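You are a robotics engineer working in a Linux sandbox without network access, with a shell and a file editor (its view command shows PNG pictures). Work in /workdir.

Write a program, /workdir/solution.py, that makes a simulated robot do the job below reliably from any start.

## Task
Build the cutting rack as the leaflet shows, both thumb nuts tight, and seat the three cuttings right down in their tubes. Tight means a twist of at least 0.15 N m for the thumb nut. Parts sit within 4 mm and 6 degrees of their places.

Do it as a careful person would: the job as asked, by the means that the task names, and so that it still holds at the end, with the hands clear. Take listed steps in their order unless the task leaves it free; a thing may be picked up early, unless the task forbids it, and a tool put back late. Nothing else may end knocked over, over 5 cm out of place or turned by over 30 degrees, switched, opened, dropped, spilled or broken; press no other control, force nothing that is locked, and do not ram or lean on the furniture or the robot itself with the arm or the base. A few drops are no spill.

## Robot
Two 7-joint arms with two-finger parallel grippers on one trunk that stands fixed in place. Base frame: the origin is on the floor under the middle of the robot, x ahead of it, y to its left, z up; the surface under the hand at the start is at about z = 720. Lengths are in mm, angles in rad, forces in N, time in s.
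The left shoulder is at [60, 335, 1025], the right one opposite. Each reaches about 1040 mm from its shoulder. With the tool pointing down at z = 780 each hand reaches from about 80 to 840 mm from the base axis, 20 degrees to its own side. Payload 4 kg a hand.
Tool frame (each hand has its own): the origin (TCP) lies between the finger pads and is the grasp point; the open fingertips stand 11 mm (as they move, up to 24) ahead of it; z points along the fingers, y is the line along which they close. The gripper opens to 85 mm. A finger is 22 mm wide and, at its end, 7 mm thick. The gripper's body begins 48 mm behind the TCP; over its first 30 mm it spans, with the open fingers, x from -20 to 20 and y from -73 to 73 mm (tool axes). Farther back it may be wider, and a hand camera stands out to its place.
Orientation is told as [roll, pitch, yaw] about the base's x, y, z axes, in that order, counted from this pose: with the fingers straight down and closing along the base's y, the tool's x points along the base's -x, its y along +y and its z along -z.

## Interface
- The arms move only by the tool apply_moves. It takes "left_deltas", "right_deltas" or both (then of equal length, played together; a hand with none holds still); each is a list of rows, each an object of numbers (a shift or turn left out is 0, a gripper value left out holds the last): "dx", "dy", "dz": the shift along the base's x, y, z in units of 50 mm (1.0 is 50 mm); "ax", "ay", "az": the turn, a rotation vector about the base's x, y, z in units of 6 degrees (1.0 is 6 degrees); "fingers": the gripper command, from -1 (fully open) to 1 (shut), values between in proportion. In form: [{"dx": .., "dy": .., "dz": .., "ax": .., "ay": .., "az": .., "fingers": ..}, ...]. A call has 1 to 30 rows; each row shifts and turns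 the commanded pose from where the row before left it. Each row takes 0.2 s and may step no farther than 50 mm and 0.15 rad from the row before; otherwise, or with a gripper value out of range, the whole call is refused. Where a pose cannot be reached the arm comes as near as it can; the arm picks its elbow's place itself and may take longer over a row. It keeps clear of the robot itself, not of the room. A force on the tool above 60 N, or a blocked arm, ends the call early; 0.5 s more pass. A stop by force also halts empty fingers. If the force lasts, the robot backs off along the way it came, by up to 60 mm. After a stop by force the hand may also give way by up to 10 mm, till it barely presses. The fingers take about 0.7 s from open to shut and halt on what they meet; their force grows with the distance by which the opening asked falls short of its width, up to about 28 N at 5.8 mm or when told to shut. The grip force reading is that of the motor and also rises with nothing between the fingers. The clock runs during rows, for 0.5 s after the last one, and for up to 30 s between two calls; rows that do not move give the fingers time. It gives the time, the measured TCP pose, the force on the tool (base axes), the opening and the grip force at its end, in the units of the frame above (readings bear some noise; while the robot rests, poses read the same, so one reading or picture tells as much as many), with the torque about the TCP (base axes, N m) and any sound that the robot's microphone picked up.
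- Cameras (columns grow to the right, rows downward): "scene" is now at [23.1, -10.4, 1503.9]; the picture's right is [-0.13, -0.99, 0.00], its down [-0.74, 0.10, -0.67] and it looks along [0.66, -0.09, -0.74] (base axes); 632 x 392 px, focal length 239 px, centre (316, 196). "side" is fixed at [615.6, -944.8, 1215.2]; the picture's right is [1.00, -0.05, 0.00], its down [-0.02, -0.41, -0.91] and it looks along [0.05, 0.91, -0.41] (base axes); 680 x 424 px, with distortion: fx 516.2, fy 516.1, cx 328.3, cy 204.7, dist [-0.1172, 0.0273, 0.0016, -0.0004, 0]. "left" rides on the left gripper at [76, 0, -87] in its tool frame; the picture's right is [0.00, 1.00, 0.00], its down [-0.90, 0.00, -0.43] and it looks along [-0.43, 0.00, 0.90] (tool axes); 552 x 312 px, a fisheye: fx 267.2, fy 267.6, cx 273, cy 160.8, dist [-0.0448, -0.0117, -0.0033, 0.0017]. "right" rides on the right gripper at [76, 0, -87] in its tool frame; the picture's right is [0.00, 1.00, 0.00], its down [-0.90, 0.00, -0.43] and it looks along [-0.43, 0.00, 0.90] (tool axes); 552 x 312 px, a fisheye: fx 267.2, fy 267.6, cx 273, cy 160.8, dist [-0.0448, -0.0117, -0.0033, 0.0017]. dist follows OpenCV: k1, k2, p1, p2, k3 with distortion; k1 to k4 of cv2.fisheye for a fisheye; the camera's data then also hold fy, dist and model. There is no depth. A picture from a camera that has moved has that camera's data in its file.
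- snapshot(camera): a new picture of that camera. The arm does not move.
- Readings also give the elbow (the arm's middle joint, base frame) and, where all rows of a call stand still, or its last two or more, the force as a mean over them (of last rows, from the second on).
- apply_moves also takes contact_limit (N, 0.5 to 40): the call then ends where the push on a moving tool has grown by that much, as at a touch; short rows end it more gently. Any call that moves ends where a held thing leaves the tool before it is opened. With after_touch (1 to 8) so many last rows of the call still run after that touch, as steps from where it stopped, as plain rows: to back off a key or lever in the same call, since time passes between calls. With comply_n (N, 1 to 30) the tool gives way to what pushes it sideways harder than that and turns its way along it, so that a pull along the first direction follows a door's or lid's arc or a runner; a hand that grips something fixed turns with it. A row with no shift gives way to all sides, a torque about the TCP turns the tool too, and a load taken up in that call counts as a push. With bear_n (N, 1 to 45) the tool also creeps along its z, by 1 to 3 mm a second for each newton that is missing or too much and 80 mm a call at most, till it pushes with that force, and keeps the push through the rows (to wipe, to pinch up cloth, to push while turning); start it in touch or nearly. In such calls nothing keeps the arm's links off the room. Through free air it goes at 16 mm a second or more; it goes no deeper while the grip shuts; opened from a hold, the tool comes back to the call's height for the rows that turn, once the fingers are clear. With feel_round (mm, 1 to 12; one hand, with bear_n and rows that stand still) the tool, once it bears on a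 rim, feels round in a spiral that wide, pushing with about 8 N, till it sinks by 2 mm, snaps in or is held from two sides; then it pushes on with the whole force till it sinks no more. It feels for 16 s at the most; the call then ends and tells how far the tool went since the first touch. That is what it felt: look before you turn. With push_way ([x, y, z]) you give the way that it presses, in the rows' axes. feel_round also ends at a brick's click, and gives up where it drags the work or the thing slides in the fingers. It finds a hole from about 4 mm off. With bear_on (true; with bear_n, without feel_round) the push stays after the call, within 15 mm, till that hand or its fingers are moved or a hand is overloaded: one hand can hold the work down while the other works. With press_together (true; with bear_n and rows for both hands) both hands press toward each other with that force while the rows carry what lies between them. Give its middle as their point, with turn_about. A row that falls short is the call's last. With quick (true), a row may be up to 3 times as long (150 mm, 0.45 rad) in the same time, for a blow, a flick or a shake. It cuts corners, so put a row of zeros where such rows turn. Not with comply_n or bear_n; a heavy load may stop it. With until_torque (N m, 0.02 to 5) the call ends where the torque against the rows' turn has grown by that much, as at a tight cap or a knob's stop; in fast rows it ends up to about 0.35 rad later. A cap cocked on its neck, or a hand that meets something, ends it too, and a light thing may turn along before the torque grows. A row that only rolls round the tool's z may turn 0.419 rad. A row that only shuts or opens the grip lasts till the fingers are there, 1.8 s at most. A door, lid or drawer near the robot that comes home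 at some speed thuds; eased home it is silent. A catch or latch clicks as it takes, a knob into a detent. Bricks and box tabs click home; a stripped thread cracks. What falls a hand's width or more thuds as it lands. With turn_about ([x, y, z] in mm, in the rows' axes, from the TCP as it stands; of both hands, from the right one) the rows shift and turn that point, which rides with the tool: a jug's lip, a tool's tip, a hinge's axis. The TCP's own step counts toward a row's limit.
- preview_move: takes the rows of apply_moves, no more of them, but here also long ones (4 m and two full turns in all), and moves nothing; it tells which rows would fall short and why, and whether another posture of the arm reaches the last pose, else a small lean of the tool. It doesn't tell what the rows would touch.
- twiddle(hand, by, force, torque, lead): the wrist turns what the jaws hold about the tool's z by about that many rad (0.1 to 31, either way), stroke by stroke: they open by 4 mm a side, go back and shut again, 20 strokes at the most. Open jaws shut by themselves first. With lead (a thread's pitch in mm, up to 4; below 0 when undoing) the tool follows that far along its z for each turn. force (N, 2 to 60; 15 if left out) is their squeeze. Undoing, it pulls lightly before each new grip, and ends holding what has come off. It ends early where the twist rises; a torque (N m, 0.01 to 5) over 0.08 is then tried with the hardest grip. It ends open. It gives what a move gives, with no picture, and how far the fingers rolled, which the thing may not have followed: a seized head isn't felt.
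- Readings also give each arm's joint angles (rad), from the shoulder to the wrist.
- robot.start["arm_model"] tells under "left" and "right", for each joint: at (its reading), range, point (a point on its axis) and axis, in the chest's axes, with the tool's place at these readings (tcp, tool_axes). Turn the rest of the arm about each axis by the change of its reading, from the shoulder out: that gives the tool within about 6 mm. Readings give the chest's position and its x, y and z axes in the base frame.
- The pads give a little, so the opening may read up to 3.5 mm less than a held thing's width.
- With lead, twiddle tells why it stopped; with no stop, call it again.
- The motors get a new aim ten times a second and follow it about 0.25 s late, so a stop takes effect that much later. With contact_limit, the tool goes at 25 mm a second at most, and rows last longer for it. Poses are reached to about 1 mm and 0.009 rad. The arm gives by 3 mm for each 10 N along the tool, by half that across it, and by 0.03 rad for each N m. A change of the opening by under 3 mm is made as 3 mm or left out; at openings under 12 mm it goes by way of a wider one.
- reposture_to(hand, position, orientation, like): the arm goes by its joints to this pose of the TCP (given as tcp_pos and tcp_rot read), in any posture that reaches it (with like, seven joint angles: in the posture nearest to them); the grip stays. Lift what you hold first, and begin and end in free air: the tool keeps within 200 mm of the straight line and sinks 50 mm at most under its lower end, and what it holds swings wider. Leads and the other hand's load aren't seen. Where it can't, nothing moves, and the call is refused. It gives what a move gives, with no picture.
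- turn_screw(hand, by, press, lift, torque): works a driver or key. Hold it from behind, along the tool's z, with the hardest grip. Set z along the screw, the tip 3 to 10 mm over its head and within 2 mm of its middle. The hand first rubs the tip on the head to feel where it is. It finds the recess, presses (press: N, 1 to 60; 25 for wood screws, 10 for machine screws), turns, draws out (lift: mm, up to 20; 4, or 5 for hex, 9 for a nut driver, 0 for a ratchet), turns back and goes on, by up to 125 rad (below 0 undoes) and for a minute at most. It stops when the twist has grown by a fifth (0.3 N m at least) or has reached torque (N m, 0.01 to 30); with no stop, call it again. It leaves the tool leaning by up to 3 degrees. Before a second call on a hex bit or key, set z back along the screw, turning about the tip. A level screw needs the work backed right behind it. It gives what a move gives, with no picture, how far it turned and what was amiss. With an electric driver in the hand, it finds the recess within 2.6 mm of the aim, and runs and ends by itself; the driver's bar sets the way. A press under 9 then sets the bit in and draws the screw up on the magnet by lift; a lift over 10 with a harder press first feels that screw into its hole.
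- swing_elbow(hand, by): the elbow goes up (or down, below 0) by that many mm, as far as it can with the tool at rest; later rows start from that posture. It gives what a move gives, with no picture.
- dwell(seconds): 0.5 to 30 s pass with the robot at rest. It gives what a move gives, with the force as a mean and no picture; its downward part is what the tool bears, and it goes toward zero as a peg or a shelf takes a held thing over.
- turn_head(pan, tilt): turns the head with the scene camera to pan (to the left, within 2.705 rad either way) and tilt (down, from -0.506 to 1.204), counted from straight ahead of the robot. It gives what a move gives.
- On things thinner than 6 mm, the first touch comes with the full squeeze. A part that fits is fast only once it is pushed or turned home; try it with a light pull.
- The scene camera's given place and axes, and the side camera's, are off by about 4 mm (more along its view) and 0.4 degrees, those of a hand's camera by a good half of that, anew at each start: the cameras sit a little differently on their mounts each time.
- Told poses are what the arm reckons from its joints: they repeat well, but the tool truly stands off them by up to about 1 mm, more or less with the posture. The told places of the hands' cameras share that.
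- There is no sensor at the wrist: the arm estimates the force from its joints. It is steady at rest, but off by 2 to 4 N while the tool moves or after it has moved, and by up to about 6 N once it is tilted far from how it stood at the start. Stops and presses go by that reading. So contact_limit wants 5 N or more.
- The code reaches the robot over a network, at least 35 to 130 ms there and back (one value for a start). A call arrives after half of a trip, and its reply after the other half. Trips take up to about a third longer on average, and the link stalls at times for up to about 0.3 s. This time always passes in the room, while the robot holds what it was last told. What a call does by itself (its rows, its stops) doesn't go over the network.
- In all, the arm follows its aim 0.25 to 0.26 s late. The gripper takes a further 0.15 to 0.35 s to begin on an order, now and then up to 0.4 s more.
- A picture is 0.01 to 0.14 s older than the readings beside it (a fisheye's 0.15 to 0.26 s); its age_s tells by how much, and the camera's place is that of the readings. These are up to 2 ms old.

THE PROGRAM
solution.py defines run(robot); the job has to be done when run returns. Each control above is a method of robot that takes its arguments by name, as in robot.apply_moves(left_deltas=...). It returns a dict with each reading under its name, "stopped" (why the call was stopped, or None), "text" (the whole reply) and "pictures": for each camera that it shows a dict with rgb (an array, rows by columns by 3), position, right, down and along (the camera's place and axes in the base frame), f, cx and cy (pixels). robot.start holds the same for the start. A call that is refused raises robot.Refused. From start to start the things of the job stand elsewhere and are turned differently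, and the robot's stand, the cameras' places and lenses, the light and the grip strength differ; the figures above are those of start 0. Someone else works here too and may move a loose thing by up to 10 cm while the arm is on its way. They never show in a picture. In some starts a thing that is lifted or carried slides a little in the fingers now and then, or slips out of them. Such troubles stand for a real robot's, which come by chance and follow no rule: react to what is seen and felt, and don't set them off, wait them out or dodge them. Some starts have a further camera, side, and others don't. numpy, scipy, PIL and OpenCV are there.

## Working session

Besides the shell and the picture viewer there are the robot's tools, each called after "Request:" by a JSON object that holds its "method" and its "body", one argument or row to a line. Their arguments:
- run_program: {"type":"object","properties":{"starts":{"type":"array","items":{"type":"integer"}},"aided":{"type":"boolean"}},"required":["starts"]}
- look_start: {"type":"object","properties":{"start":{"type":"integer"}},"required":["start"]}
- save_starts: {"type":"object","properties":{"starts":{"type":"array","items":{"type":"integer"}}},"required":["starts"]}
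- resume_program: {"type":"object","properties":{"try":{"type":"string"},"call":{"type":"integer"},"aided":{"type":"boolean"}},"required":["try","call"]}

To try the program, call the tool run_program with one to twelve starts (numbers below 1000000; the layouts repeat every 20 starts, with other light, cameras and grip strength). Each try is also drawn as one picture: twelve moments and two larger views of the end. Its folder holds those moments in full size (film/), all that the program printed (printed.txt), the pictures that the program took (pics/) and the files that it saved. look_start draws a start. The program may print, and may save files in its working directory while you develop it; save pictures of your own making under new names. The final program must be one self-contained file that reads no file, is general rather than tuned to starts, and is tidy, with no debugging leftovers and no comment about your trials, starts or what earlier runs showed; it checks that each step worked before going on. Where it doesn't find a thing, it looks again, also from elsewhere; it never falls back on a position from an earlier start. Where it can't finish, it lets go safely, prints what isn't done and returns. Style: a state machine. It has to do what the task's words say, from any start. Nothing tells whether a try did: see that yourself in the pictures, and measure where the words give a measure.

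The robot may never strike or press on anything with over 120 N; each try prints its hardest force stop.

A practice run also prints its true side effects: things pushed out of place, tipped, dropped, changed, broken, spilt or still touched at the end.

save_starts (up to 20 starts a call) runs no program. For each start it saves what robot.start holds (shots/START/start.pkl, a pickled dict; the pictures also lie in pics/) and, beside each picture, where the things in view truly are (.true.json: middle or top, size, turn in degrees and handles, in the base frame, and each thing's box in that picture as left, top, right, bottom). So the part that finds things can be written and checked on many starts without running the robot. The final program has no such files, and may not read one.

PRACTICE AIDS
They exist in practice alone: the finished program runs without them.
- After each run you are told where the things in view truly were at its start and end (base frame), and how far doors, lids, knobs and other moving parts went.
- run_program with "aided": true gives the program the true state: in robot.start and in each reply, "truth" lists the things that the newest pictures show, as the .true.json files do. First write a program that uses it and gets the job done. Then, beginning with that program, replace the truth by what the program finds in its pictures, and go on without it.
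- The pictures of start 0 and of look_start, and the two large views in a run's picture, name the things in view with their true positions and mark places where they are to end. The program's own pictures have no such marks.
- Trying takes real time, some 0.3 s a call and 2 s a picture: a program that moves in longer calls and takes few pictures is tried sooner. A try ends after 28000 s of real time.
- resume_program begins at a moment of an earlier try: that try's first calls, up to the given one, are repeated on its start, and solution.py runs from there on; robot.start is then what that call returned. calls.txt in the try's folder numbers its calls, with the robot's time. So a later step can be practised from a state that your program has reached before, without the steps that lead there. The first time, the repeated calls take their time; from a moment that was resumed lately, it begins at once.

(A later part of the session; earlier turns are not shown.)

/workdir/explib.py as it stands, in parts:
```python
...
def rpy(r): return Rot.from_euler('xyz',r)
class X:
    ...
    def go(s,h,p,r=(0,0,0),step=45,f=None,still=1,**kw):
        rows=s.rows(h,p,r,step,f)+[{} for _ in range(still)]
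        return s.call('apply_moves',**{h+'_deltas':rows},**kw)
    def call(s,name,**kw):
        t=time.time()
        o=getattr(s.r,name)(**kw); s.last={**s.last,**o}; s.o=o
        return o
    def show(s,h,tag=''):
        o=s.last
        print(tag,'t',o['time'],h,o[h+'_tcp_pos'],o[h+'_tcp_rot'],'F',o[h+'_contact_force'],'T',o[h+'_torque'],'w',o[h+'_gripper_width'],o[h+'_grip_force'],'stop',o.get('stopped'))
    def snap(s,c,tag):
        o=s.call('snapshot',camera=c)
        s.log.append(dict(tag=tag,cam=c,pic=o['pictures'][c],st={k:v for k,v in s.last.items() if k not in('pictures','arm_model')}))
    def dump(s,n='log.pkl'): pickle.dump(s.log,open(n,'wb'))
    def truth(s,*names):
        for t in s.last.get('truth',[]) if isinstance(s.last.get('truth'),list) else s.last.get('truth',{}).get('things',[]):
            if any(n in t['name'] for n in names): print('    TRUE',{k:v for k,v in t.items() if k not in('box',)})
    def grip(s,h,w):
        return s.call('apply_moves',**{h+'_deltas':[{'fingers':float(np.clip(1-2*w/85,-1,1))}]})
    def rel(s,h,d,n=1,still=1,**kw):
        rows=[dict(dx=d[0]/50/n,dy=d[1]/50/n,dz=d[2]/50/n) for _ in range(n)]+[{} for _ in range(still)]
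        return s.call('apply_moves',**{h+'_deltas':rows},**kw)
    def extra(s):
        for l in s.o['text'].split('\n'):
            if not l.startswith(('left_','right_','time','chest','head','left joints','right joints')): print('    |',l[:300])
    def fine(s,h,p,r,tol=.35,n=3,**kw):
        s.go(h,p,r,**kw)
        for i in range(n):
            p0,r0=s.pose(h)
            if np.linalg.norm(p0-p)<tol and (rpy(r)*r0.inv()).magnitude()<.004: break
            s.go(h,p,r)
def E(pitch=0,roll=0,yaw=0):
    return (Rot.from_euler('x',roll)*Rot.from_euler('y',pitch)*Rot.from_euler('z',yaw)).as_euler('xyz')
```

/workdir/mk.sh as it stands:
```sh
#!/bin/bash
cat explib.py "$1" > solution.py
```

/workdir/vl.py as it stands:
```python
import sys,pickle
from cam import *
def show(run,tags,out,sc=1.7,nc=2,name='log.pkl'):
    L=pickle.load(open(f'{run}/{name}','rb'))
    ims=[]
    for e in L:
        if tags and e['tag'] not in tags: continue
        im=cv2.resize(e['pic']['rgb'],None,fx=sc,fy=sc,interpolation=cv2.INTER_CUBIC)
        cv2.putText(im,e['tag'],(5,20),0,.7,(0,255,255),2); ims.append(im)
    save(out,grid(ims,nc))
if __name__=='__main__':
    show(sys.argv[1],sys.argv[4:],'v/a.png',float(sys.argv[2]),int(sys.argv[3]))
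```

View /workdir/v/a.png

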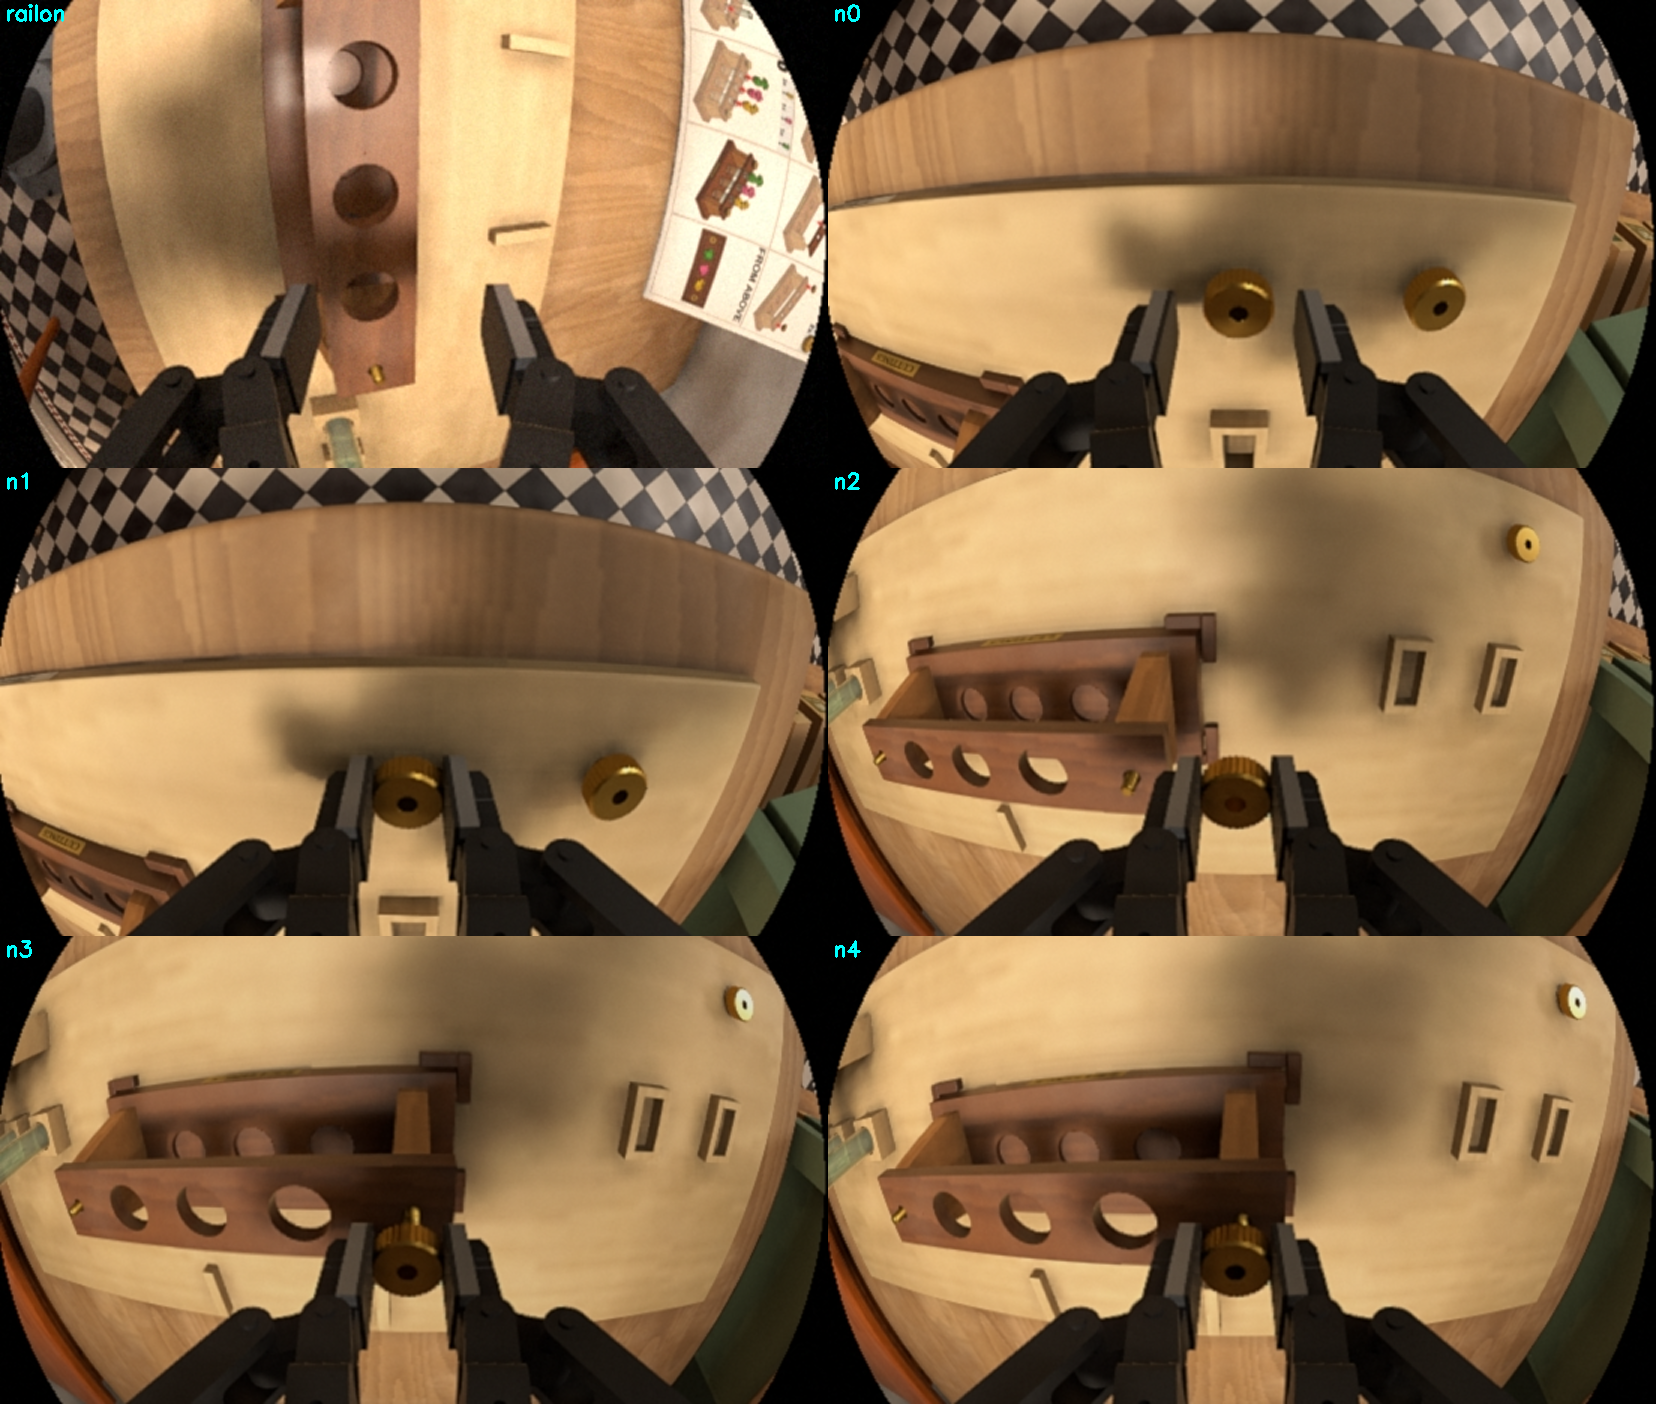

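```bash
cd /workdir; cat > e6.py <<'EOF'
def run(robot):
    x=X(robot); h='left'
    x.rel(h,[0,0,4],1,1); x.rel(h,[-2,1,0],1,2); x.show(h); x.truth('nut'); x.snap(h,'m0')
    x.rel(h,[0,0,-14],10,0,contact_limit=6); x.show(h,'touch'); x.extra(); x.truth('nut'); x.snap(h,'m1')
    x.call('apply_moves',left_deltas=[{'az':1.4}]*21); x.show(h,'back'); x.extra(); x.truth('nut'); print(x.last['left_joint angles'])
    x.call('apply_moves',left_deltas=[{'az':-1.4}]*21,bear_n=4); x.show(h,'fwd'); x.extra(); x.truth('nut')
    x.snap(h,'m2')
    for i in range(5):
        x.call('twiddle',hand=h,by=12.5,force=15,torque=.25,lead=1.0); x.show(h,'tw'); x.extra(); print([k for k in x.o]) if i==0 else 0; x.snap(h,f'tw{i}'); x.truth('nut')
        if x.last['stopped'] or 'twist' in x.o['text'].split('time:')[0] and 'rose' in x.o['text']: break
    x.dump()
EOF
./mk.sh e6.py
```

```text
(no output)
```

Request:
{"method": "resume_program", "body": {
  "try": "runs/007_start0",
  "call": 110,
  "aided": true
}}

```text
start 0: the program ran to its end; ended at 339 s after 18 calls; force stops 0; side effects: cuttings nut1 is still touched; picture: runs/008_start0/film.png
truly, at the start (base frame, mm): rack upright middle [703.0, 235.0, 777.0], turned -90.0 degrees; rack upright middle [703.0, 160.0, 777.0], turned -90.0 degrees; tube rail middle [848.0, -75.0, 749.0], turned -90.0 degrees; rooting tube middle [698.0, -290.0, 778.0], turned -90.0 degrees; rooting tube middle [698.0, -359.0, 778.0], turned -90.0 degrees; rooting tube middle [698.0, -428.0, 778.0], turned -90.0 degrees; ivy cutting middle [612.0, -363.0, 779.0], turned -90.0 degrees; nerve plant cutting middle [613.0, -432.0, 775.0], turned -90.0 degrees; peperomia cutting middle [615.0, -296.0, 780.0],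 turned -90.0 degrees; thumb nut middle [608.0, 235.0, 739.0], turned -90.0 degrees; thumb nut middle [608.0, 160.0, 739.0], turned -90.0 degrees; cutting rack base middle [718.0, -75.0, 742.0], turned -90.0 degrees; cutting rack board middle [728.0, -75.0, 749.0], turned -90.0 degrees
truly, at the end (base frame, mm): rack upright middle [718.0, 12.0, 784.0], turned -90.0 degrees; rack upright middle [717.0, -166.0, 784.0], turned -90.0 degrees; tube rail middle [718.0, -78.0, 815.0], turned -90.0 degrees; rooting tube middle [698.0, -290.0, 778.0], turned -90.0 degrees; rooting tube middle [698.0, -359.0, 778.0], turned -90.0 degrees; rooting tube middle [698.0, -428.0, 778.0], turned -90.0 degrees; ivy cutting middle [612.0, -363.0, 779.0], turned -90.0 degrees; nerve plant cutting middle [613.0, -432.0, 775.0], turned -90.0 degrees; peperomia cutting middle [615.0, -296.0, 780.0], turned -90.0 degrees; thumb nut middle [608.0, 235.0, 739.0], turned -90.0 degrees; thumb nut middle [718.0, 11.0, 829.0], turned 133.0 degrees; cutting rack base middle [718.0, -76.0, 742.0], turned -90.0 degrees; cutting rack board middle [728.0, -75.0, 749.0], turned -90.0 degrees; cutting rack leaflet middle [1149.0, -45.0, 853.0], turned -89.0 degrees
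 'right_grip_force', 'right_joint angles', 'right_elbow', 'chest position', 'chest axes', 'head pan, tilt', 'fingers rolled', 'strokes', 'truth', 'pictures']
    TRUE {'name': 'thumb nut', 'centre': [608.0, 235.0, 739.0], 'size': [24.0, 24.0, 15.0], 'yaw': -90.0, 'tilt': 0, 'foot_top_z': [732.0, 747.0]}
    TRUE {'name': 'thumb nut', 'centre': [718.0, 14.0, 832.0], 'size': [24.0, 24.0, 15.0], 'yaw': -81.0, 'tilt': 0, 'foot_top_z': [825.0, 840.0]}
tw t 285.9 left [717.3, 20.2, 854.7] [0.04, 0.035, 2.747] F [0.6, -0.5, 0.6] T [0.24, 0.07, 0.09] w 35.6 0.0 stop None
    | fingers rolled: 12.497
    | strokes: 6
    TRUE {'name': 'thumb nut', 'centre': [608.0, 235.0, 739.0], 'size': [24.0, 24.0, 15.0], 'yaw': -90.0, 'tilt': 0, 'foot_top_z': [732.0, 747.0]}
    TRUE {'name': 'thumb nut', 'centre': [719.0, 14.0, 830.0], 'size': [24.0, 24.0, 15.0], 'yaw': -69.0, 'tilt': 0, 'foot_top_z': [823.0, 838.0]}
tw t 334.8 left [717.8, 21.9, 861.5] [0.061, 0.012, 3.093] F [1.0, 0.2, 1.3] T [0.12, 0.07, 0.01] w 0.0 22.0 stop the grip shut on nothing
    | fingers rolled: 9.076
    | strokes: 4
    | stopped: the grip shut on nothing
    TRUE {'name': 'thumb nut', 'centre': [608.0, 235.0, 739.0], 'size': [24.0, 24.0, 15.0], 'yaw': -90.0, 'tilt': 0, 'foot_top_z': [732.0, 747.0]}
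    TRUE {'name': 'thumb nut', 'centre': [718.0, 11.0, 829.0], 'size': [24.0, 24.0, 15.0], 'yaw': 133.0, 'tilt': 2, 'foot_top_z': [821.0, 837.0]}
tw t 337.1 left [717.8, 21.7, 861.5] [0.061, 0.012, 3.093] F [0.3, 0.1, 0.6] T [0.11, 0.08, 0.01] w 0.0 22.3 stop the jaws are shut, and hold nothing
    | fingers rolled: 0.0
    | strokes: 0
    | stopped: the jaws are shut, and hold nothing
    TRUE {'name': 'thumb nut', 'centre': [608.0, 235.0, 739.0], 'size': [24.0, 24.0, 15.0], 'yaw': -90.0, 'tilt': 0, 'foot_top_z': [732.0, 747.0]}
    TRUE {'name': 'thumb nut', 'centre': [718.0, 11.0, 829.0], 'size': [24.0, 24.0, 15.0], 'yaw': 133.0, 'tilt': 2, 'foot_top_z': [821.0, 837.0]}
tw t 339.3 left [717.8, 21.7, 861.5] [0.061, 0.012, 3.093] F [0.2, 0.0, 0.4] T [0.13, 0.06, 0.02] w 0.0 22.2 stop the jaws are shut, and hold nothing
    | fingers rolled: 0.0
    | strokes: 0
    | stopped: the jaws are shut, and hold nothing
    TRUE {'name': 'thumb nut', 'centre': [608.0, 235.0, 739.0], 'size': [24.0, 24.0, 15.0], 'yaw': -90.0, 'tilt': 0, 'foot_top_z': [732.0, 747.0]}
    TRUE {'name': 'thumb nut', 'centre': [718.0, 11.0, 829.0], 'size': [24.0, 24.0, 15.0], 'yaw': 133.0, 'tilt': 2, 'foot_top_z': [821.0, 837.0]}
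```

```bash
cd /workdir; R=$(ls -d runs/008*); grep -v "608.0, 235" $R/printed.txt | cut -c1-400; tail -3 $R/calls.txt;  python3 vl.py $R 1.2 3
```

```text
 t 141.2 left [715.4, 15.9, 860.3] [-0.017, -0.035, -0.007] F [0.7, -0.9, -0.6] T [0.34, 0.15, -0.01] w 24.0 27.9 stop None
    TRUE {'name': 'thumb nut', 'centre': [718.0, 14.0, 840.0], 'size': [24.0, 24.0, 15.0], 'yaw': -90.0, 'tilt': 0, 'foot_top_z': [833.0, 848.0]}
touch t 143.9 left [714.9, 15.6, 853.5] [-0.017, -0.035, -0.007] F [0.6, 0.4, 0.1] T [0.16, 0.32, 0.01] w 24.0 27.8 stop stopped in row 10 (left hand): the force on the tool changed by as much as was asked; the commanded pose now lies on the row's line, as far along as the tool got
    | stopped in row 10 (left hand): the force on the tool changed by as much as was asked; the commanded pose now lies on the row's line, as far along as the tool got
    TRUE {'name': 'thumb nut', 'centre': [717.0, 14.0, 833.0], 'size': [24.0, 24.0, 15.0], 'yaw': -90.0, 'tilt': 0, 'foot_top_z': [826.0, 841.0]}
back t 149.6 left [713.6, 16.7, 854.7] [-0.033, -0.037, 1.658] F [1.7, -1.8, 2.7] T [0.19, -0.02, -0.3] w 24.0 27.6 stop None
    | left hand out of reach, approached as far as the arm can: row 12 (row 12: joint 4 at its end (1 is at the shoulder); short by 2.0 mm and 0.105 rad)
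    TRUE {'name': 'thumb nut', 'centre': [714.0, 18.0, 835.0], 'size': [24.0, 24.0, 15.0], 'yaw': -86.0, 'tilt': 3, 'foot_top_z': [826.0, 843.0]}
[0.464, 1.374, -0.066, 0.019, 0.115, 1.74, 1.026]
fwd t 153.9 left [713.2, 19.2, 851.0] [-0.033, -0.033, -0.485] F [-0.2, -0.3, -1.5] T [0.38, -0.06, 0.02] w 23.6 27.9 stop None
    | left hand out of reach, approached as far as the arm can: row 15 (row 15: joint 7 at its end (1 is at the shoulder); short by 0.0 mm and 0.052 rad)
    TRUE {'name': 'thumb nut', 'centre': [720.0, 14.0, 838.0], 'size': [24.0, 24.0, 15.0], 'yaw': 141.0, 'tilt': 1, 'foot_top_z': [830.0, 845.0]}
tw t 217.5 left [714.6, 18.3, 851.4] [-0.028, -0.028, -0.461] F [0.0, -0.6, -0.1] T [0.28, 0.07, 0.09] w 35.6 0.1 stop None
    | fingers rolled: 3.997
    | strokes: 7
['stopped', 'text', 'time', 'left_tcp_pos', 'left_tcp_rot', 'left_contact_force', 'left_mean force', 'left_torque', 'left_gripper_width', 'left_grip_force', 'left_joint angles', 'left_elbow', 'right_tcp_pos', 'right_tcp_rot', 'right_contact_force', 'right_mean force', 'right_torque', 'right_gripper_width', 'right_grip_force', 'right_joint angles', 'right_elbow', 'chest position', 'chest axes', 'he
    TRUE {'name': 'thumb nut', 'centre': [718.0, 14.0, 832.0], 'size': [24.0, 24.0, 15.0], 'yaw': -81.0, 'tilt': 0, 'foot_top_z': [825.0, 840.0]}
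tw t 285.9 left [717.3, 20.2, 854.7] [0.04, 0.035, 2.747] F [0.6, -0.5, 0.6] T [0.24, 0.07, 0.09] w 35.6 0.0 stop None
    | fingers rolled: 12.497
    | strokes: 6
    TRUE {'name': 'thumb nut', 'centre': [719.0, 14.0, 830.0], 'size': [24.0, 24.0, 15.0], 'yaw': -69.0, 'tilt': 0, 'foot_top_z': [823.0, 838.0]}
tw t 334.8 left [717.8, 21.9, 861.5] [0.061, 0.012, 3.093] F [1.0, 0.2, 1.3] T [0.12, 0.07, 0.01] w 0.0 22.0 stop the grip shut on nothing
    | fingers rolled: 9.076
    | strokes: 4
    | stopped: the grip shut on nothing
    TRUE {'name': 'thumb nut', 'centre': [718.0, 11.0, 829.0], 'size': [24.0, 24.0, 15.0], 'yaw': 133.0, 'tilt': 2, 'foot_top_z': [821.0, 837.0]}
tw t 337.1 left [717.8, 21.7, 861.5] [0.061, 0.012, 3.093] F [0.3, 0.1, 0.6] T [0.11, 0.08, 0.01] w 0.0 22.3 stop the jaws are shut, and hold nothing
    | fingers rolled: 0.0
    | strokes: 0
    | stopped: the jaws are shut, and hold nothing
    TRUE {'name': 'thumb nut', 'centre': [718.0, 11.0, 829.0], 'size': [24.0, 24.0, 15.0], 'yaw': 133.0, 'tilt': 2, 'foot_top_z': [821.0, 837.0]}
tw t 339.3 left [717.8, 21.7, 861.5] [0.061, 0.012, 3.093] F [0.2, 0.0, 0.4] T [0.13, 0.06, 0.02] w 0.0 22.2 stop the jaws are shut, and hold nothing
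    | fingers rolled: 0.0
    | strokes: 0
    | stopped: the jaws are shut, and hold nothing
    TRUE {'name': 'thumb nut', 'centre': [718.0, 11.0, 829.0], 'size': [24.0, 24.0, 15.0], 'yaw': 133.0, 'tilt': 2, 'foot_top_z': [821.0, 837.0]}
126 337.2 s snapshot
127 339.3 s twiddle
128 339.4 s snapshot
```

View /workdir/v/a.png

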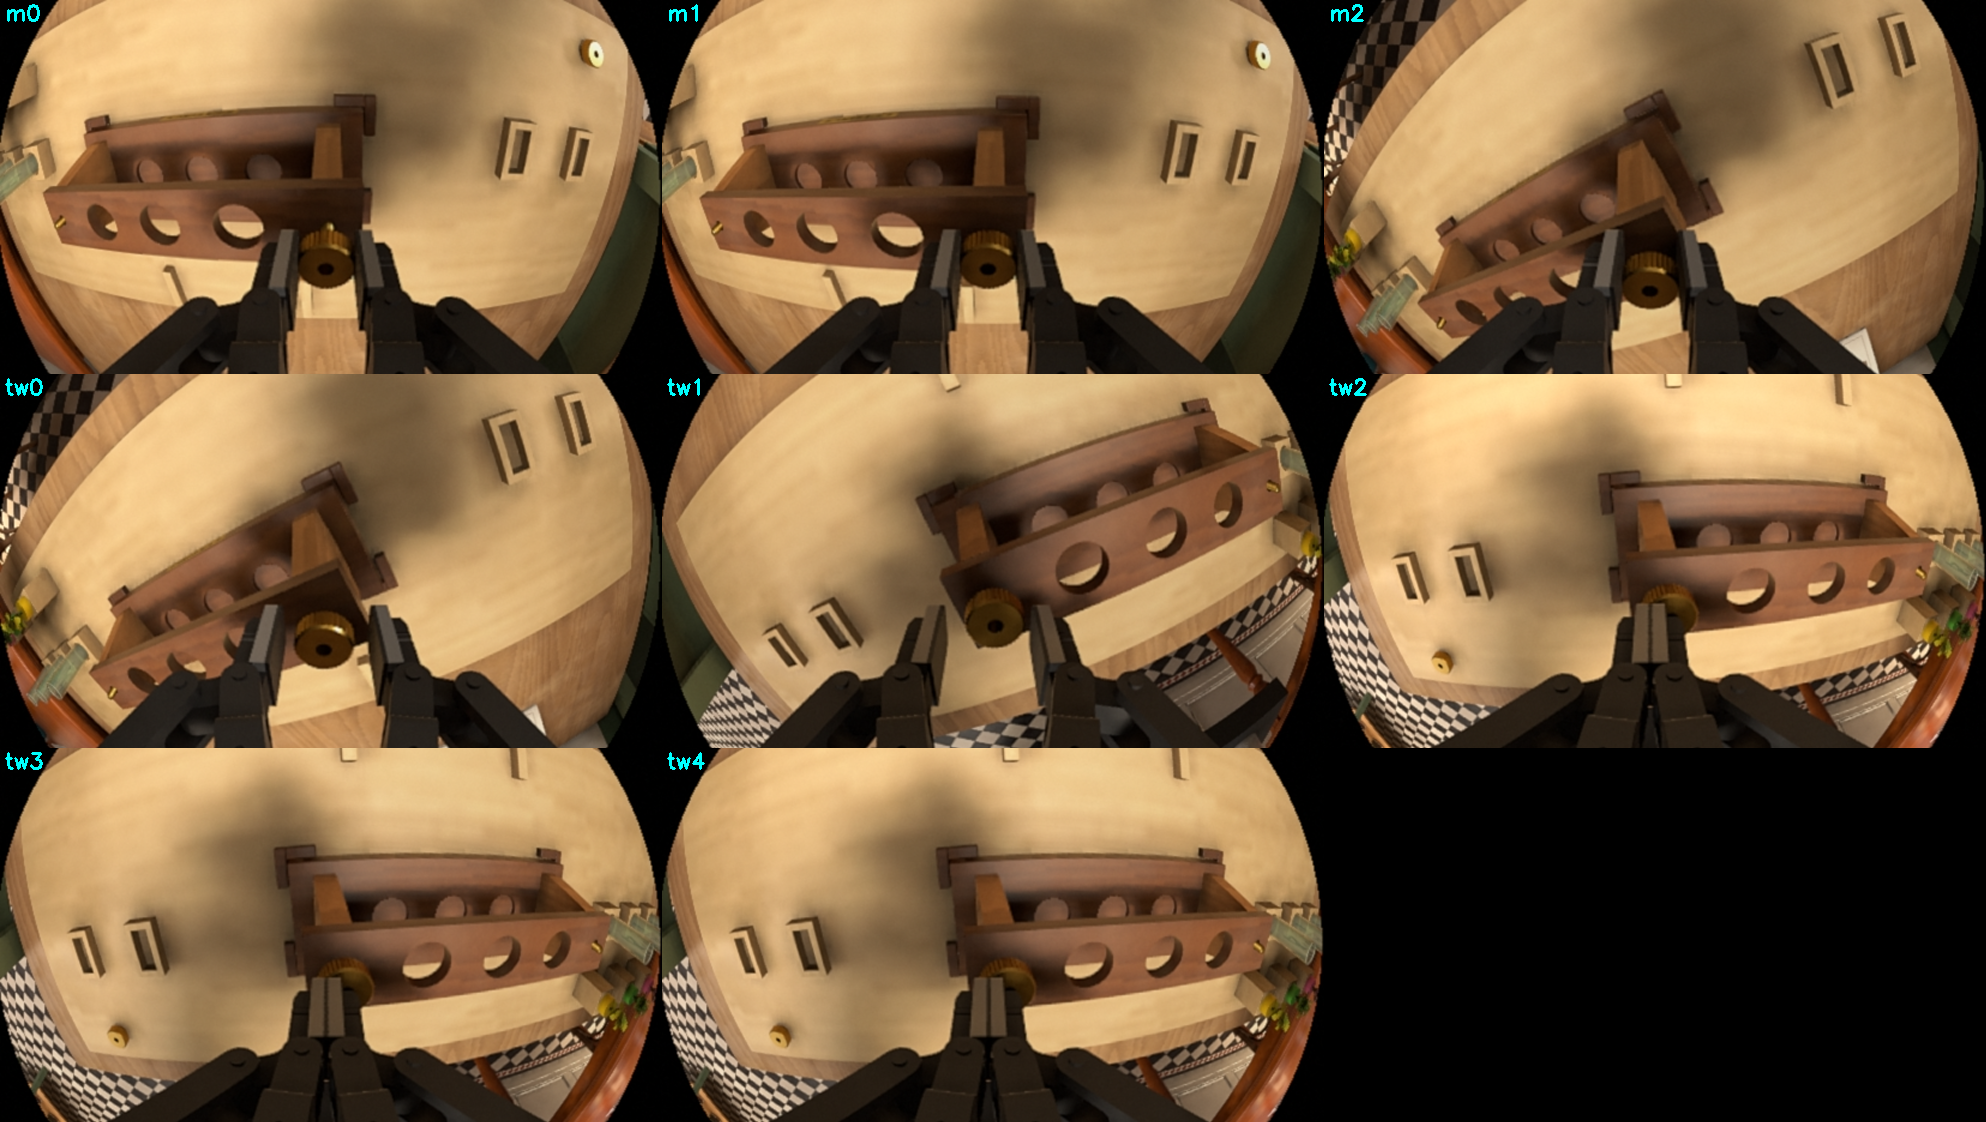

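```bash
cd /workdir; cat > e7.py <<'EOF'
def run(robot):
    x=X(robot); h='left'
    x.rel(h,[0,0,4],1,1); x.rel(h,[-2,1,0],1,2)
    x.rel(h,[0,0,-14],10,0,contact_limit=6); x.show(h,'touch')
    x.grip(h,34); x.truth('nut'); x.snap(h,'rel')
    r=E(-.026,-.012,0)
    x.fine(h,[716,15.2,850],r); x.show(h); print(x.last['left_joint angles']); x.snap(h,'rel2')
    ax=rpy(r).apply([0,0,-1.])
    def roll(a,step=.41,**kw):
        n=int(np.ceil(abs(a)/step)); w=ax*a/n/np.radians(6)
        o=x.call('apply_moves',left_deltas=[dict(ax=w[0],ay=w[1],az=w[2])]*n,**kw); return o
    j=x.last['left_joint angles'][6]
    roll(-2.8-j); x.show(h,'back'); print(x.last['left_joint angles'])
    for i in range(8):
        x.call('apply_moves',left_deltas=[{'fingers':1.},{'dz':-.9/50}]); x.show(h,'grip')
        j=x.last['left_joint angles'][6]
        roll(2.8-j,until_torque=.2); x.show(h,'turn'); x.extra(); print(x.last['left_joint angles']); x.truth('nut','upright')
        if x.last['stopped']:
            for k in range(6):
                roll(.03); x.show(h,'more'); x.truth('nut')
                if abs(x.last['left_torque'][2])>.6: break
            break
        x.grip(h,32)
        j=x.last['left_joint angles'][6]
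        roll(-2.8-j); x.show(h,'back')
    x.grip(h,34); x.show(h,'open'); x.snap(h,'end')
    x.dump()
EOF
./mk.sh e7.py
```

```text
(no output)
```

Request:
{"method": "resume_program", "body": {
  "try": "runs/007_start0",
  "call": 110,
  "aided": true
}}

```text
start 0: the program ran to its end; ended at 163 s after 20 calls; force stops 0; side effects: none; picture: runs/009_start0/film.png
truly, at the start (base frame, mm): rack upright middle [703.0, 235.0, 777.0], turned -90.0 degrees; rack upright middle [703.0, 160.0, 777.0], turned -90.0 degrees; tube rail middle [848.0, -75.0, 749.0], turned -90.0 degrees; rooting tube middle [698.0, -290.0, 778.0], turned -90.0 degrees; rooting tube middle [698.0, -359.0, 778.0], turned -90.0 degrees; rooting tube middle [698.0, -428.0, 778.0], turned -90.0 degrees; ivy cutting middle [612.0, -363.0, 779.0], turned -90.0 degrees; nerve plant cutting middle [613.0, -432.0, 775.0], turned -90.0 degrees; peperomia cutting middle [615.0, -296.0, 780.0], turned -90.0 degrees; thumb nut middle [608.0, 235.0, 739.0], turned -90.0 degrees; thumb nut middle [608.0, 160.0, 739.0], turned -90.0 degrees; cutting rack base middle [718.0, -75.0, 742.0], turned -90.0 degrees; cutting rack board middle [728.0, -75.0, 749.0], turned -90.0 degrees
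truly, at the end (base frame, mm): rack upright middle [717.0, 14.0, 783.0], turned -91.0 degrees; rack upright middle [718.0, -166.0, 783.0], turned -90.0 degrees; tube rail middle [717.0, -75.0, 815.0], turned -90.0 degrees; rooting tube middle [698.0, -290.0, 778.0], turned -90.0 degrees; rooting tube middle [698.0, -359.0, 778.0], turned -90.0 degrees; rooting tube middle [698.0, -428.0, 778.0], turned -90.0 degrees; ivy cutting middle [612.0, -363.0, 779.0], turned -90.0 degrees; nerve plant cutting middle [613.0, -432.0, 775.0], turned -90.0 degrees; peperomia cutting middle [615.0, -296.0, 780.0], turned -90.0 degrees; thumb nut middle [608.0, 235.0, 739.0], turned -90.0 degrees; thumb nut middle [717.0, 14.0, 833.0], turned -114.0 degrees; cutting rack base middle [718.0, -76.0, 742.0], turned -90.0 degrees; cutting rack board middle [728.0, -75.0, 749.0], turned -90.0 degrees; cutting rack leaflet middle [1149.0, -45.0, 853.0], turned -89.0 degrees
', 'centre': [608.0, 235.0, 739.0], 'size': [24.0, 24.0, 15.0], 'yaw': -90.0, 'tilt': 0, 'foot_top_z': [732.0, 747.0]}
    TRUE {'name': 'thumb nut', 'centre': [717.0, 13.0, 834.0], 'size': [24.0, 24.0, 15.0], 'yaw': -105.0, 'tilt': 1, 'foot_top_z': [826.0, 841.0]}
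more t 158.6 left [716.3, 15.0, 850.4] [0.016, -0.021, -1.129] F [-1.4, -0.2, -0.2] T [0.04, -0.22, -0.04] w 23.2 27.5 stop None
    TRUE {'name': 'thumb nut', 'centre': [608.0, 235.0, 739.0], 'size': [24.0, 24.0, 15.0], 'yaw': -90.0, 'tilt': 0, 'foot_top_z': [732.0, 747.0]}
    TRUE {'name': 'thumb nut', 'centre': [717.0, 13.0, 834.0], 'size': [24.0, 24.0, 15.0], 'yaw': -107.0, 'tilt': 1, 'foot_top_z': [826.0, 841.0]}
more t 159.4 left [716.4, 15.0, 850.4] [0.014, -0.021, -1.162] F [-1.1, -0.2, 0.0] T [-0.01, -0.1, -0.16] w 23.2 27.7 stop None
    TRUE {'name': 'thumb nut', 'centre': [608.0, 235.0, 739.0], 'size': [24.0, 24.0, 15.0], 'yaw': -90.0, 'tilt': 0, 'foot_top_z': [732.0, 747.0]}
    TRUE {'name': 'thumb nut', 'centre': [717.0, 13.0, 834.0], 'size': [24.0, 24.0, 15.0], 'yaw': -109.0, 'tilt': 1, 'foot_top_z': [826.0, 841.0]}
more t 160.3 left [716.4, 15.1, 850.4] [0.014, -0.021, -1.191] F [-0.8, 0.2, 0.4] T [0.04, -0.15, -0.04] w 23.2 28.4 stop None
    TRUE {'name': 'thumb nut', 'centre': [608.0, 235.0, 739.0], 'size': [24.0, 24.0, 15.0], 'yaw': -90.0, 'tilt': 0, 'foot_top_z': [732.0, 747.0]}
    TRUE {'name': 'thumb nut', 'centre': [717.0, 13.0, 834.0], 'size': [24.0, 24.0, 15.0], 'yaw': -110.0, 'tilt': 1, 'foot_top_z': [826.0, 841.0]}
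more t 161.1 left [716.4, 15.2, 850.4] [0.014, -0.021, -1.22] F [-1.3, -0.5, -0.6] T [0.03, -0.16, -0.08] w 23.2 27.5 stop None
    TRUE {'name': 'thumb nut', 'centre': [608.0, 235.0, 739.0], 'size': [24.0, 24.0, 15.0], 'yaw': -90.0, 'tilt': 0, 'foot_top_z': [732.0, 747.0]}
    TRUE {'name': 'thumb nut', 'centre': [717.0, 13.0, 834.0], 'size': [24.0, 24.0, 15.0], 'yaw': -112.0, 'tilt': 1, 'foot_top_z': [826.0, 841.0]}
more t 161.9 left [716.4, 15.2, 850.4] [0.014, -0.021, -1.249] F [0.0, -0.5, 0.3] T [0.06, 0.04, -0.12] w 23.2 27.2 stop None
    TRUE {'name': 'thumb nut', 'centre': [608.0, 235.0, 739.0], 'size': [24.0, 24.0, 15.0], 'yaw': -90.0, 'tilt': 0, 'foot_top_z': [732.0, 747.0]}
    TRUE {'name': 'thumb nut', 'centre': [717.0, 13.0, 834.0], 'size': [24.0, 24.0, 15.0], 'yaw': -114.0, 'tilt': 1, 'foot_top_z': [826.0, 841.0]}
open t 163.1 left [716.4, 15.2, 850.3] [0.014, -0.021, -1.249] F [-0.3, -0.6, 0.1] T [0.07, 0.04, -0.15] w 34.0 0.0 stop None
```

```bash
cd /workdir; R=$(ls -d runs/009*); grep -v "608.0, 235\|\-166" $R/printed.txt | sed "s/'size.*'yaw/'yaw/" | cut -c1-300; tail -3 $R/calls.txt
```

```text
touch t 143.8 left [715.2, 15.4, 853.5] [-0.018, -0.035, -0.007] F [-0.8, -0.8, -0.1] T [0.28, 0.07, -0.1] w 24.0 27.6 stop stopped in row 10 (left hand): the force on the tool changed by as much as was asked; the commanded pose now lies on the row's line, as far along as the tool got
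    TRUE {'name': 'thumb nut', 'centre': [717.0, 14.0, 833.0], 'yaw': -90.0, 'tilt': 0, 'foot_top_z': [826.0, 841.0]}
 t 147.9 left [716.0, 15.1, 849.9] [-0.015, -0.026, 0.001] F [0.5, -0.4, -0.8] T [0.02, 0.06, -0.06] w 34.0 0.1 stop None
[0.403, 1.318, -0.513, 0.206, 0.496, 1.614, 2.637]
back t 154.4 left [716.7, 15.5, 849.2] [0.01, -0.026, -0.843] F [-0.1, -0.6, 0.3] T [0.25, 0.0, 0.02] w 34.0 0.1 stop None
[0.525, 1.312, 0.881, 0.223, -0.852, 1.656, -2.651]
grip t 155.8 left [716.6, 15.5, 850.0] [0.009, -0.028, -0.845] F [-0.2, 0.0, 1.6] T [0.12, 0.0, -0.04] w 23.2 27.5 stop None
turn t 156.9 left [716.3, 15.3, 850.1] [0.014, -0.021, -1.072] F [0.8, 0.3, 2.0] T [0.15, 0.16, -0.08] w 23.2 27.8 stop stopped in row 2 (left hand): the torque grew by the amount asked; the commanded pose is now the measured one
    | stopped in row 2 (left hand): the torque grew by the amount asked; the commanded pose is now the measured one
[0.511, 1.318, 0.826, 0.19, -0.801, 1.669, -2.442]
    TRUE {'name': 'rack upright', 'centre': [717.0, 14.0, 784.0], 'yaw': -90.0, 'tilt': 1, 'foot_top_z': [738.0, 829.0]}
    TRUE {'name': 'thumb nut', 'centre': [717.0, 14.0, 834.0], 'yaw': -104.0, 'tilt': 1, 'foot_top_z': [826.0, 841.0]}
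more t 157.8 left [716.3, 14.9, 850.4] [0.016, -0.021, -1.101] F [0.0, 0.0, 0.4] T [0.12, -0.04, 0.1] w 23.2 27.8 stop None
    TRUE {'name': 'thumb nut', 'centre': [717.0, 13.0, 834.0], 'yaw': -105.0, 'tilt': 1, 'foot_top_z': [826.0, 841.0]}
more t 158.6 left [716.3, 15.0, 850.4] [0.016, -0.021, -1.129] F [-1.4, -0.2, -0.2] T [0.04, -0.22, -0.04] w 23.2 27.5 stop None
    TRUE {'name': 'thumb nut', 'centre': [717.0, 13.0, 834.0], 'yaw': -107.0, 'tilt': 1, 'foot_top_z': [826.0, 841.0]}
more t 159.4 left [716.4, 15.0, 850.4] [0.014, -0.021, -1.162] F [-1.1, -0.2, 0.0] T [-0.01, -0.1, -0.16] w 23.2 27.7 stop None
    TRUE {'name': 'thumb nut', 'centre': [717.0, 13.0, 834.0], 'yaw': -109.0, 'tilt': 1, 'foot_top_z': [826.0, 841.0]}
more t 160.3 left [716.4, 15.1, 850.4] [0.014, -0.021, -1.191] F [-0.8, 0.2, 0.4] T [0.04, -0.15, -0.04] w 23.2 28.4 stop None
    TRUE {'name': 'thumb nut', 'centre': [717.0, 13.0, 834.0], 'yaw': -110.0, 'tilt': 1, 'foot_top_z': [826.0, 841.0]}
more t 161.1 left [716.4, 15.2, 850.4] [0.014, -0.021, -1.22] F [-1.3, -0.5, -0.6] T [0.03, -0.16, -0.08] w 23.2 27.5 stop None
    TRUE {'name': 'thumb nut', 'centre': [717.0, 13.0, 834.0], 'yaw': -112.0, 'tilt': 1, 'foot_top_z': [826.0, 841.0]}
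more t 161.9 left [716.4, 15.2, 850.4] [0.014, -0.021, -1.249] F [0.0, -0.5, 0.3] T [0.06, 0.04, -0.12] w 23.2 27.2 stop None
    TRUE {'name': 'thumb nut', 'centre': [717.0, 13.0, 834.0], 'yaw': -114.0, 'tilt': 1, 'foot_top_z': [826.0, 841.0]}
open t 163.1 left [716.4, 15.2, 850.3] [0.014, -0.021, -1.249] F [-0.3, -0.6, 0.1] T [0.07, 0.04, -0.15] w 34.0 0.0 stop None
128 161.9 s apply_moves
129 163.1 s apply_moves
130 163.3 s snapshotgrep: warning: stray \ before -
```

```bash
cd /workdir; python3 - <<'EOF'
s=open('explib.py').read()
s=s.replace("print('    TRUE',{k:v for k,v in t.items() if k not in('box',)})","print('    TRUE',t['name'],t['centre'],t.get('yaw'),t.get('tilt'),t.get('foot_top_z'))")
s=s.replace("o.get('stopped'))","(o.get('stopped') or '')[:60])")
open('explib.py','w').write(s)
EOF
cat > e8.py <<'EOF'
def run(robot):
    x=X(robot); h='left'
    x.rel(h,[0,0,4],1,1); x.rel(h,[-2,1,0],1,2)
    x.rel(h,[0,0,-14],10,0,contact_limit=6); x.show(h,'touch')
    x.grip(h,34)
    r=E(-.026,-.012,0)
    x.fine(h,[716,15.2,850],r); x.show(h)
    ax=rpy(r).apply([0,0,-1.])
    def roll(a,step=.41,**kw):
        n=int(np.ceil(abs(a)/step)); w=ax*a/n/np.radians(6)
        o=x.call('apply_moves',left_deltas=[dict(ax=w[0],ay=w[1],az=w[2])]*n,**kw); return o
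    j=x.last['left_joint angles'][6]
    roll(-2.8-j)
    for i in range(9):
        x.call('apply_moves',left_deltas=[{'fingers':1.},{'dz':-.9/50}]); x.show(h,'grip')
        j=x.last['left_joint angles'][6]
        roll(2.8-j,until_torque=.45); x.show(h,'turn'); print(x.last['left_joint angles']); x.truth('nut','upright')
        if x.last['stopped']:
            for k in range(10):
                roll(.04); x.show(h,'more'); x.truth('nut'); x.extra()
                if abs(x.last['left_torque'][2])>1.0: break
            x.call('dwell',seconds=1); x.show(h,'dwell'); print(x.o['text'])
            break
        x.grip(h,32)
        j=x.last['left_joint angles'][6]
        roll(-2.8-j); x.show(h,'back')
    x.grip(h,34); x.show(h,'open'); x.snap(h,'end'); x.truth('nut','upright','base','rail')
    x.rel(h,[-20,10,30],2)
    x.go(h,[600,250,900],(0,0,1.5)); x.show(h); print(x.last['left_joint angles'])
    x.dump()
EOF
./mk.sh e8.py
```

```text
(no output)
```

Request:
{"method": "resume_program", "body": {
  "try": "runs/007_start0",
  "call": 110,
  "aided": true
}}

```text
start 0: the program ran to its end; ended at 308 s after 58 calls; force stops 0; side effects: none; picture: runs/010_start0/film.png
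truly, at the start (base frame, mm): rack upright middle [703.0, 235.0, 777.0], turned -90.0 degrees; rack upright middle [703.0, 160.0, 777.0], turned -90.0 degrees; tube rail middle [848.0, -75.0, 749.0], turned -90.0 degrees; rooting tube middle [698.0, -290.0, 778.0], turned -90.0 degrees; rooting tube middle [698.0, -359.0, 778.0], turned -90.0 degrees; rooting tube middle [698.0, -428.0, 778.0], turned -90.0 degrees; ivy cutting middle [612.0, -363.0, 779.0], turned -90.0 degrees; nerve plant cutting middle [613.0, -432.0, 775.0], turned -90.0 degrees; peperomia cutting middle [615.0, -296.0, 780.0], turned -90.0 degrees; thumb nut middle [608.0, 235.0, 739.0], turned -90.0 degrees; thumb nut middle [608.0, 160.0, 739.0], turned -90.0 degrees; cutting rack base middle [718.0, -75.0, 742.0], turned -90.0 degrees; cutting rack board middle [728.0, -75.0, 749.0], turned -90.0 degrees
truly, at the end (base frame, mm): rack upright middle [719.0, 14.0, 783.0], turned -92.0 degrees; rack upright middle [717.0, -166.0, 783.0], turned -90.0 degrees; tube rail middle [719.0, -76.0, 815.0], turned -90.0 degrees; rooting tube middle [698.0, -290.0, 778.0], turned -90.0 degrees; rooting tube middle [698.0, -359.0, 778.0], turned -90.0 degrees; rooting tube middle [698.0, -428.0, 778.0], turned -90.0 degrees; ivy cutting middle [612.0, -363.0, 779.0], turned -90.0 degrees; nerve plant cutting middle [613.0, -432.0, 775.0], turned -90.0 degrees; peperomia cutting middle [615.0, -296.0, 780.0], turned -90.0 degrees; thumb nut middle [608.0, 235.0, 739.0], turned -90.0 degrees; thumb nut middle [719.0, 14.0, 827.0], turned -142.0 degrees; cutting rack base middle [718.0, -76.0, 742.0], turned -90.0 degrees; cutting rack board middle [728.0, -75.0, 749.0], turned -90.0 degrees
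  TRUE thumb nut [608.0, 235.0, 739.0] -90.0 0 [732.0, 747.0]
    TRUE thumb nut [716.0, 14.0, 828.0] -143.0 2 [820.0, 836.0]
more t 297.6 left [715.7, 15.0, 845.6] [0.028, -0.002, -2.063] F [0.6, -0.7, -1.1] T [0.12, 0.15, 0.18] w 23.6 28.1 stop 
    TRUE thumb nut [608.0, 235.0, 739.0] -90.0 0 [732.0, 747.0]
    TRUE thumb nut [716.0, 14.0, 828.0] -143.0 2 [820.0, 836.0]
more t 298.4 left [715.9, 15.0, 845.6] [0.026, -0.002, -2.105] F [0.2, -0.5, -0.4] T [0.16, 0.01, 0.13] w 23.6 28.4 stop 
    TRUE thumb nut [608.0, 235.0, 739.0] -90.0 0 [732.0, 747.0]
    TRUE thumb nut [716.0, 14.0, 828.0] -143.0 2 [820.0, 836.0]
more t 299.2 left [715.7, 15.0, 845.6] [0.026, -0.002, -2.143] F [0.5, -0.8, -1.7] T [0.08, 0.08, 0.03] w 23.6 27.6 stop 
    TRUE thumb nut [608.0, 235.0, 739.0] -90.0 0 [732.0, 747.0]
    TRUE thumb nut [716.0, 14.0, 828.0] -143.0 2 [820.0, 836.0]
dwell t 300.9 left [715.7, 15.0, 845.6] [0.026, -0.002, -2.143] F [0.4, -0.2, -0.4] T [0.03, 0.14, -0.01] w 23.6 27.9 stop 
time: 300.9
left_tcp_pos: [715.7, 15.0, 845.6]
left_tcp_rot: [0.026, -0.002, -2.143]
left_contact_force: [0.4, -0.2, -0.4]
left_mean force: [0.38, -0.42, -0.66]
left_torque: [0.03, 0.14, -0.01]
left_gripper_width: 23.6
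left_grip_force: 27.9
left_joint angles: [0.48, 1.3, 0.377, 0.216, -0.37, 1.616, -1.4]
left_elbow: [423.1, 147.9, 1135.0]
right_tcp_pos: [651.0, -300.8, 930.2]
right_tcp_rot: [0.003, -0.003, 0.003]
right_contact_force: [1.2, -0.6, -0.7]
right_mean force: [1.26, -0.58, -0.69]
right_torque: [0.02, 0.09, -0.16]
right_gripper_width: 53.6
right_grip_force: 0.1
right_joint angles: [-0.323, 0.918, -0.899, 1.084, 0.681, 1.412, 2.693]
right_elbow: [371.9, -441.9, 1283.8]
chest position: [0.0, 0.1, 1024.7]
chest axes: [[1.0, 0.0, 0.0], [0.0, 1.0, 0.0], [0.0, 0.0, 1.0]]
head pan, tilt: [-0.131, 0.836]
open t 302.3 left [716.2, 14.5, 844.7] [0.033, 0.002, -2.143] F [-0.6, -1.0, -0.2] T [0.28, -0.02, 0.0] w 34.4 0.1 stop 
    TRUE rack upright [718.0, 14.0, 783.0] -92.0 0 [738.0, 829.0]
    TRUE rack upright [717.0, -166.0, 783.0] -90.0 0 [738.0, 829.0]
    TRUE tube rail [719.0, -76.0, 815.0] -90.0 0 [810.0, 820.0]
    TRUE thumb nut [608.0, 235.0, 739.0] -90.0 0 [732.0, 747.0]
    TRUE thumb nut [718.0, 14.0, 827.0] -142.0 0 [820.0, 835.0]
    TRUE cutting rack base [718.0, -76.0, 742.0] -90.0 0 [732.0, 752.0]
 t 308.3 left [601.5, 248.9, 899.5] [-0.007, 0.002, 1.498] F [-0.4, 0.2, -0.1] T [0.0, 0.06, 0.03] w 34.4 0.0 stop 
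[0.037, 0.695, -0.195, 1.354, 0.14, 1.1, 1.395]
```

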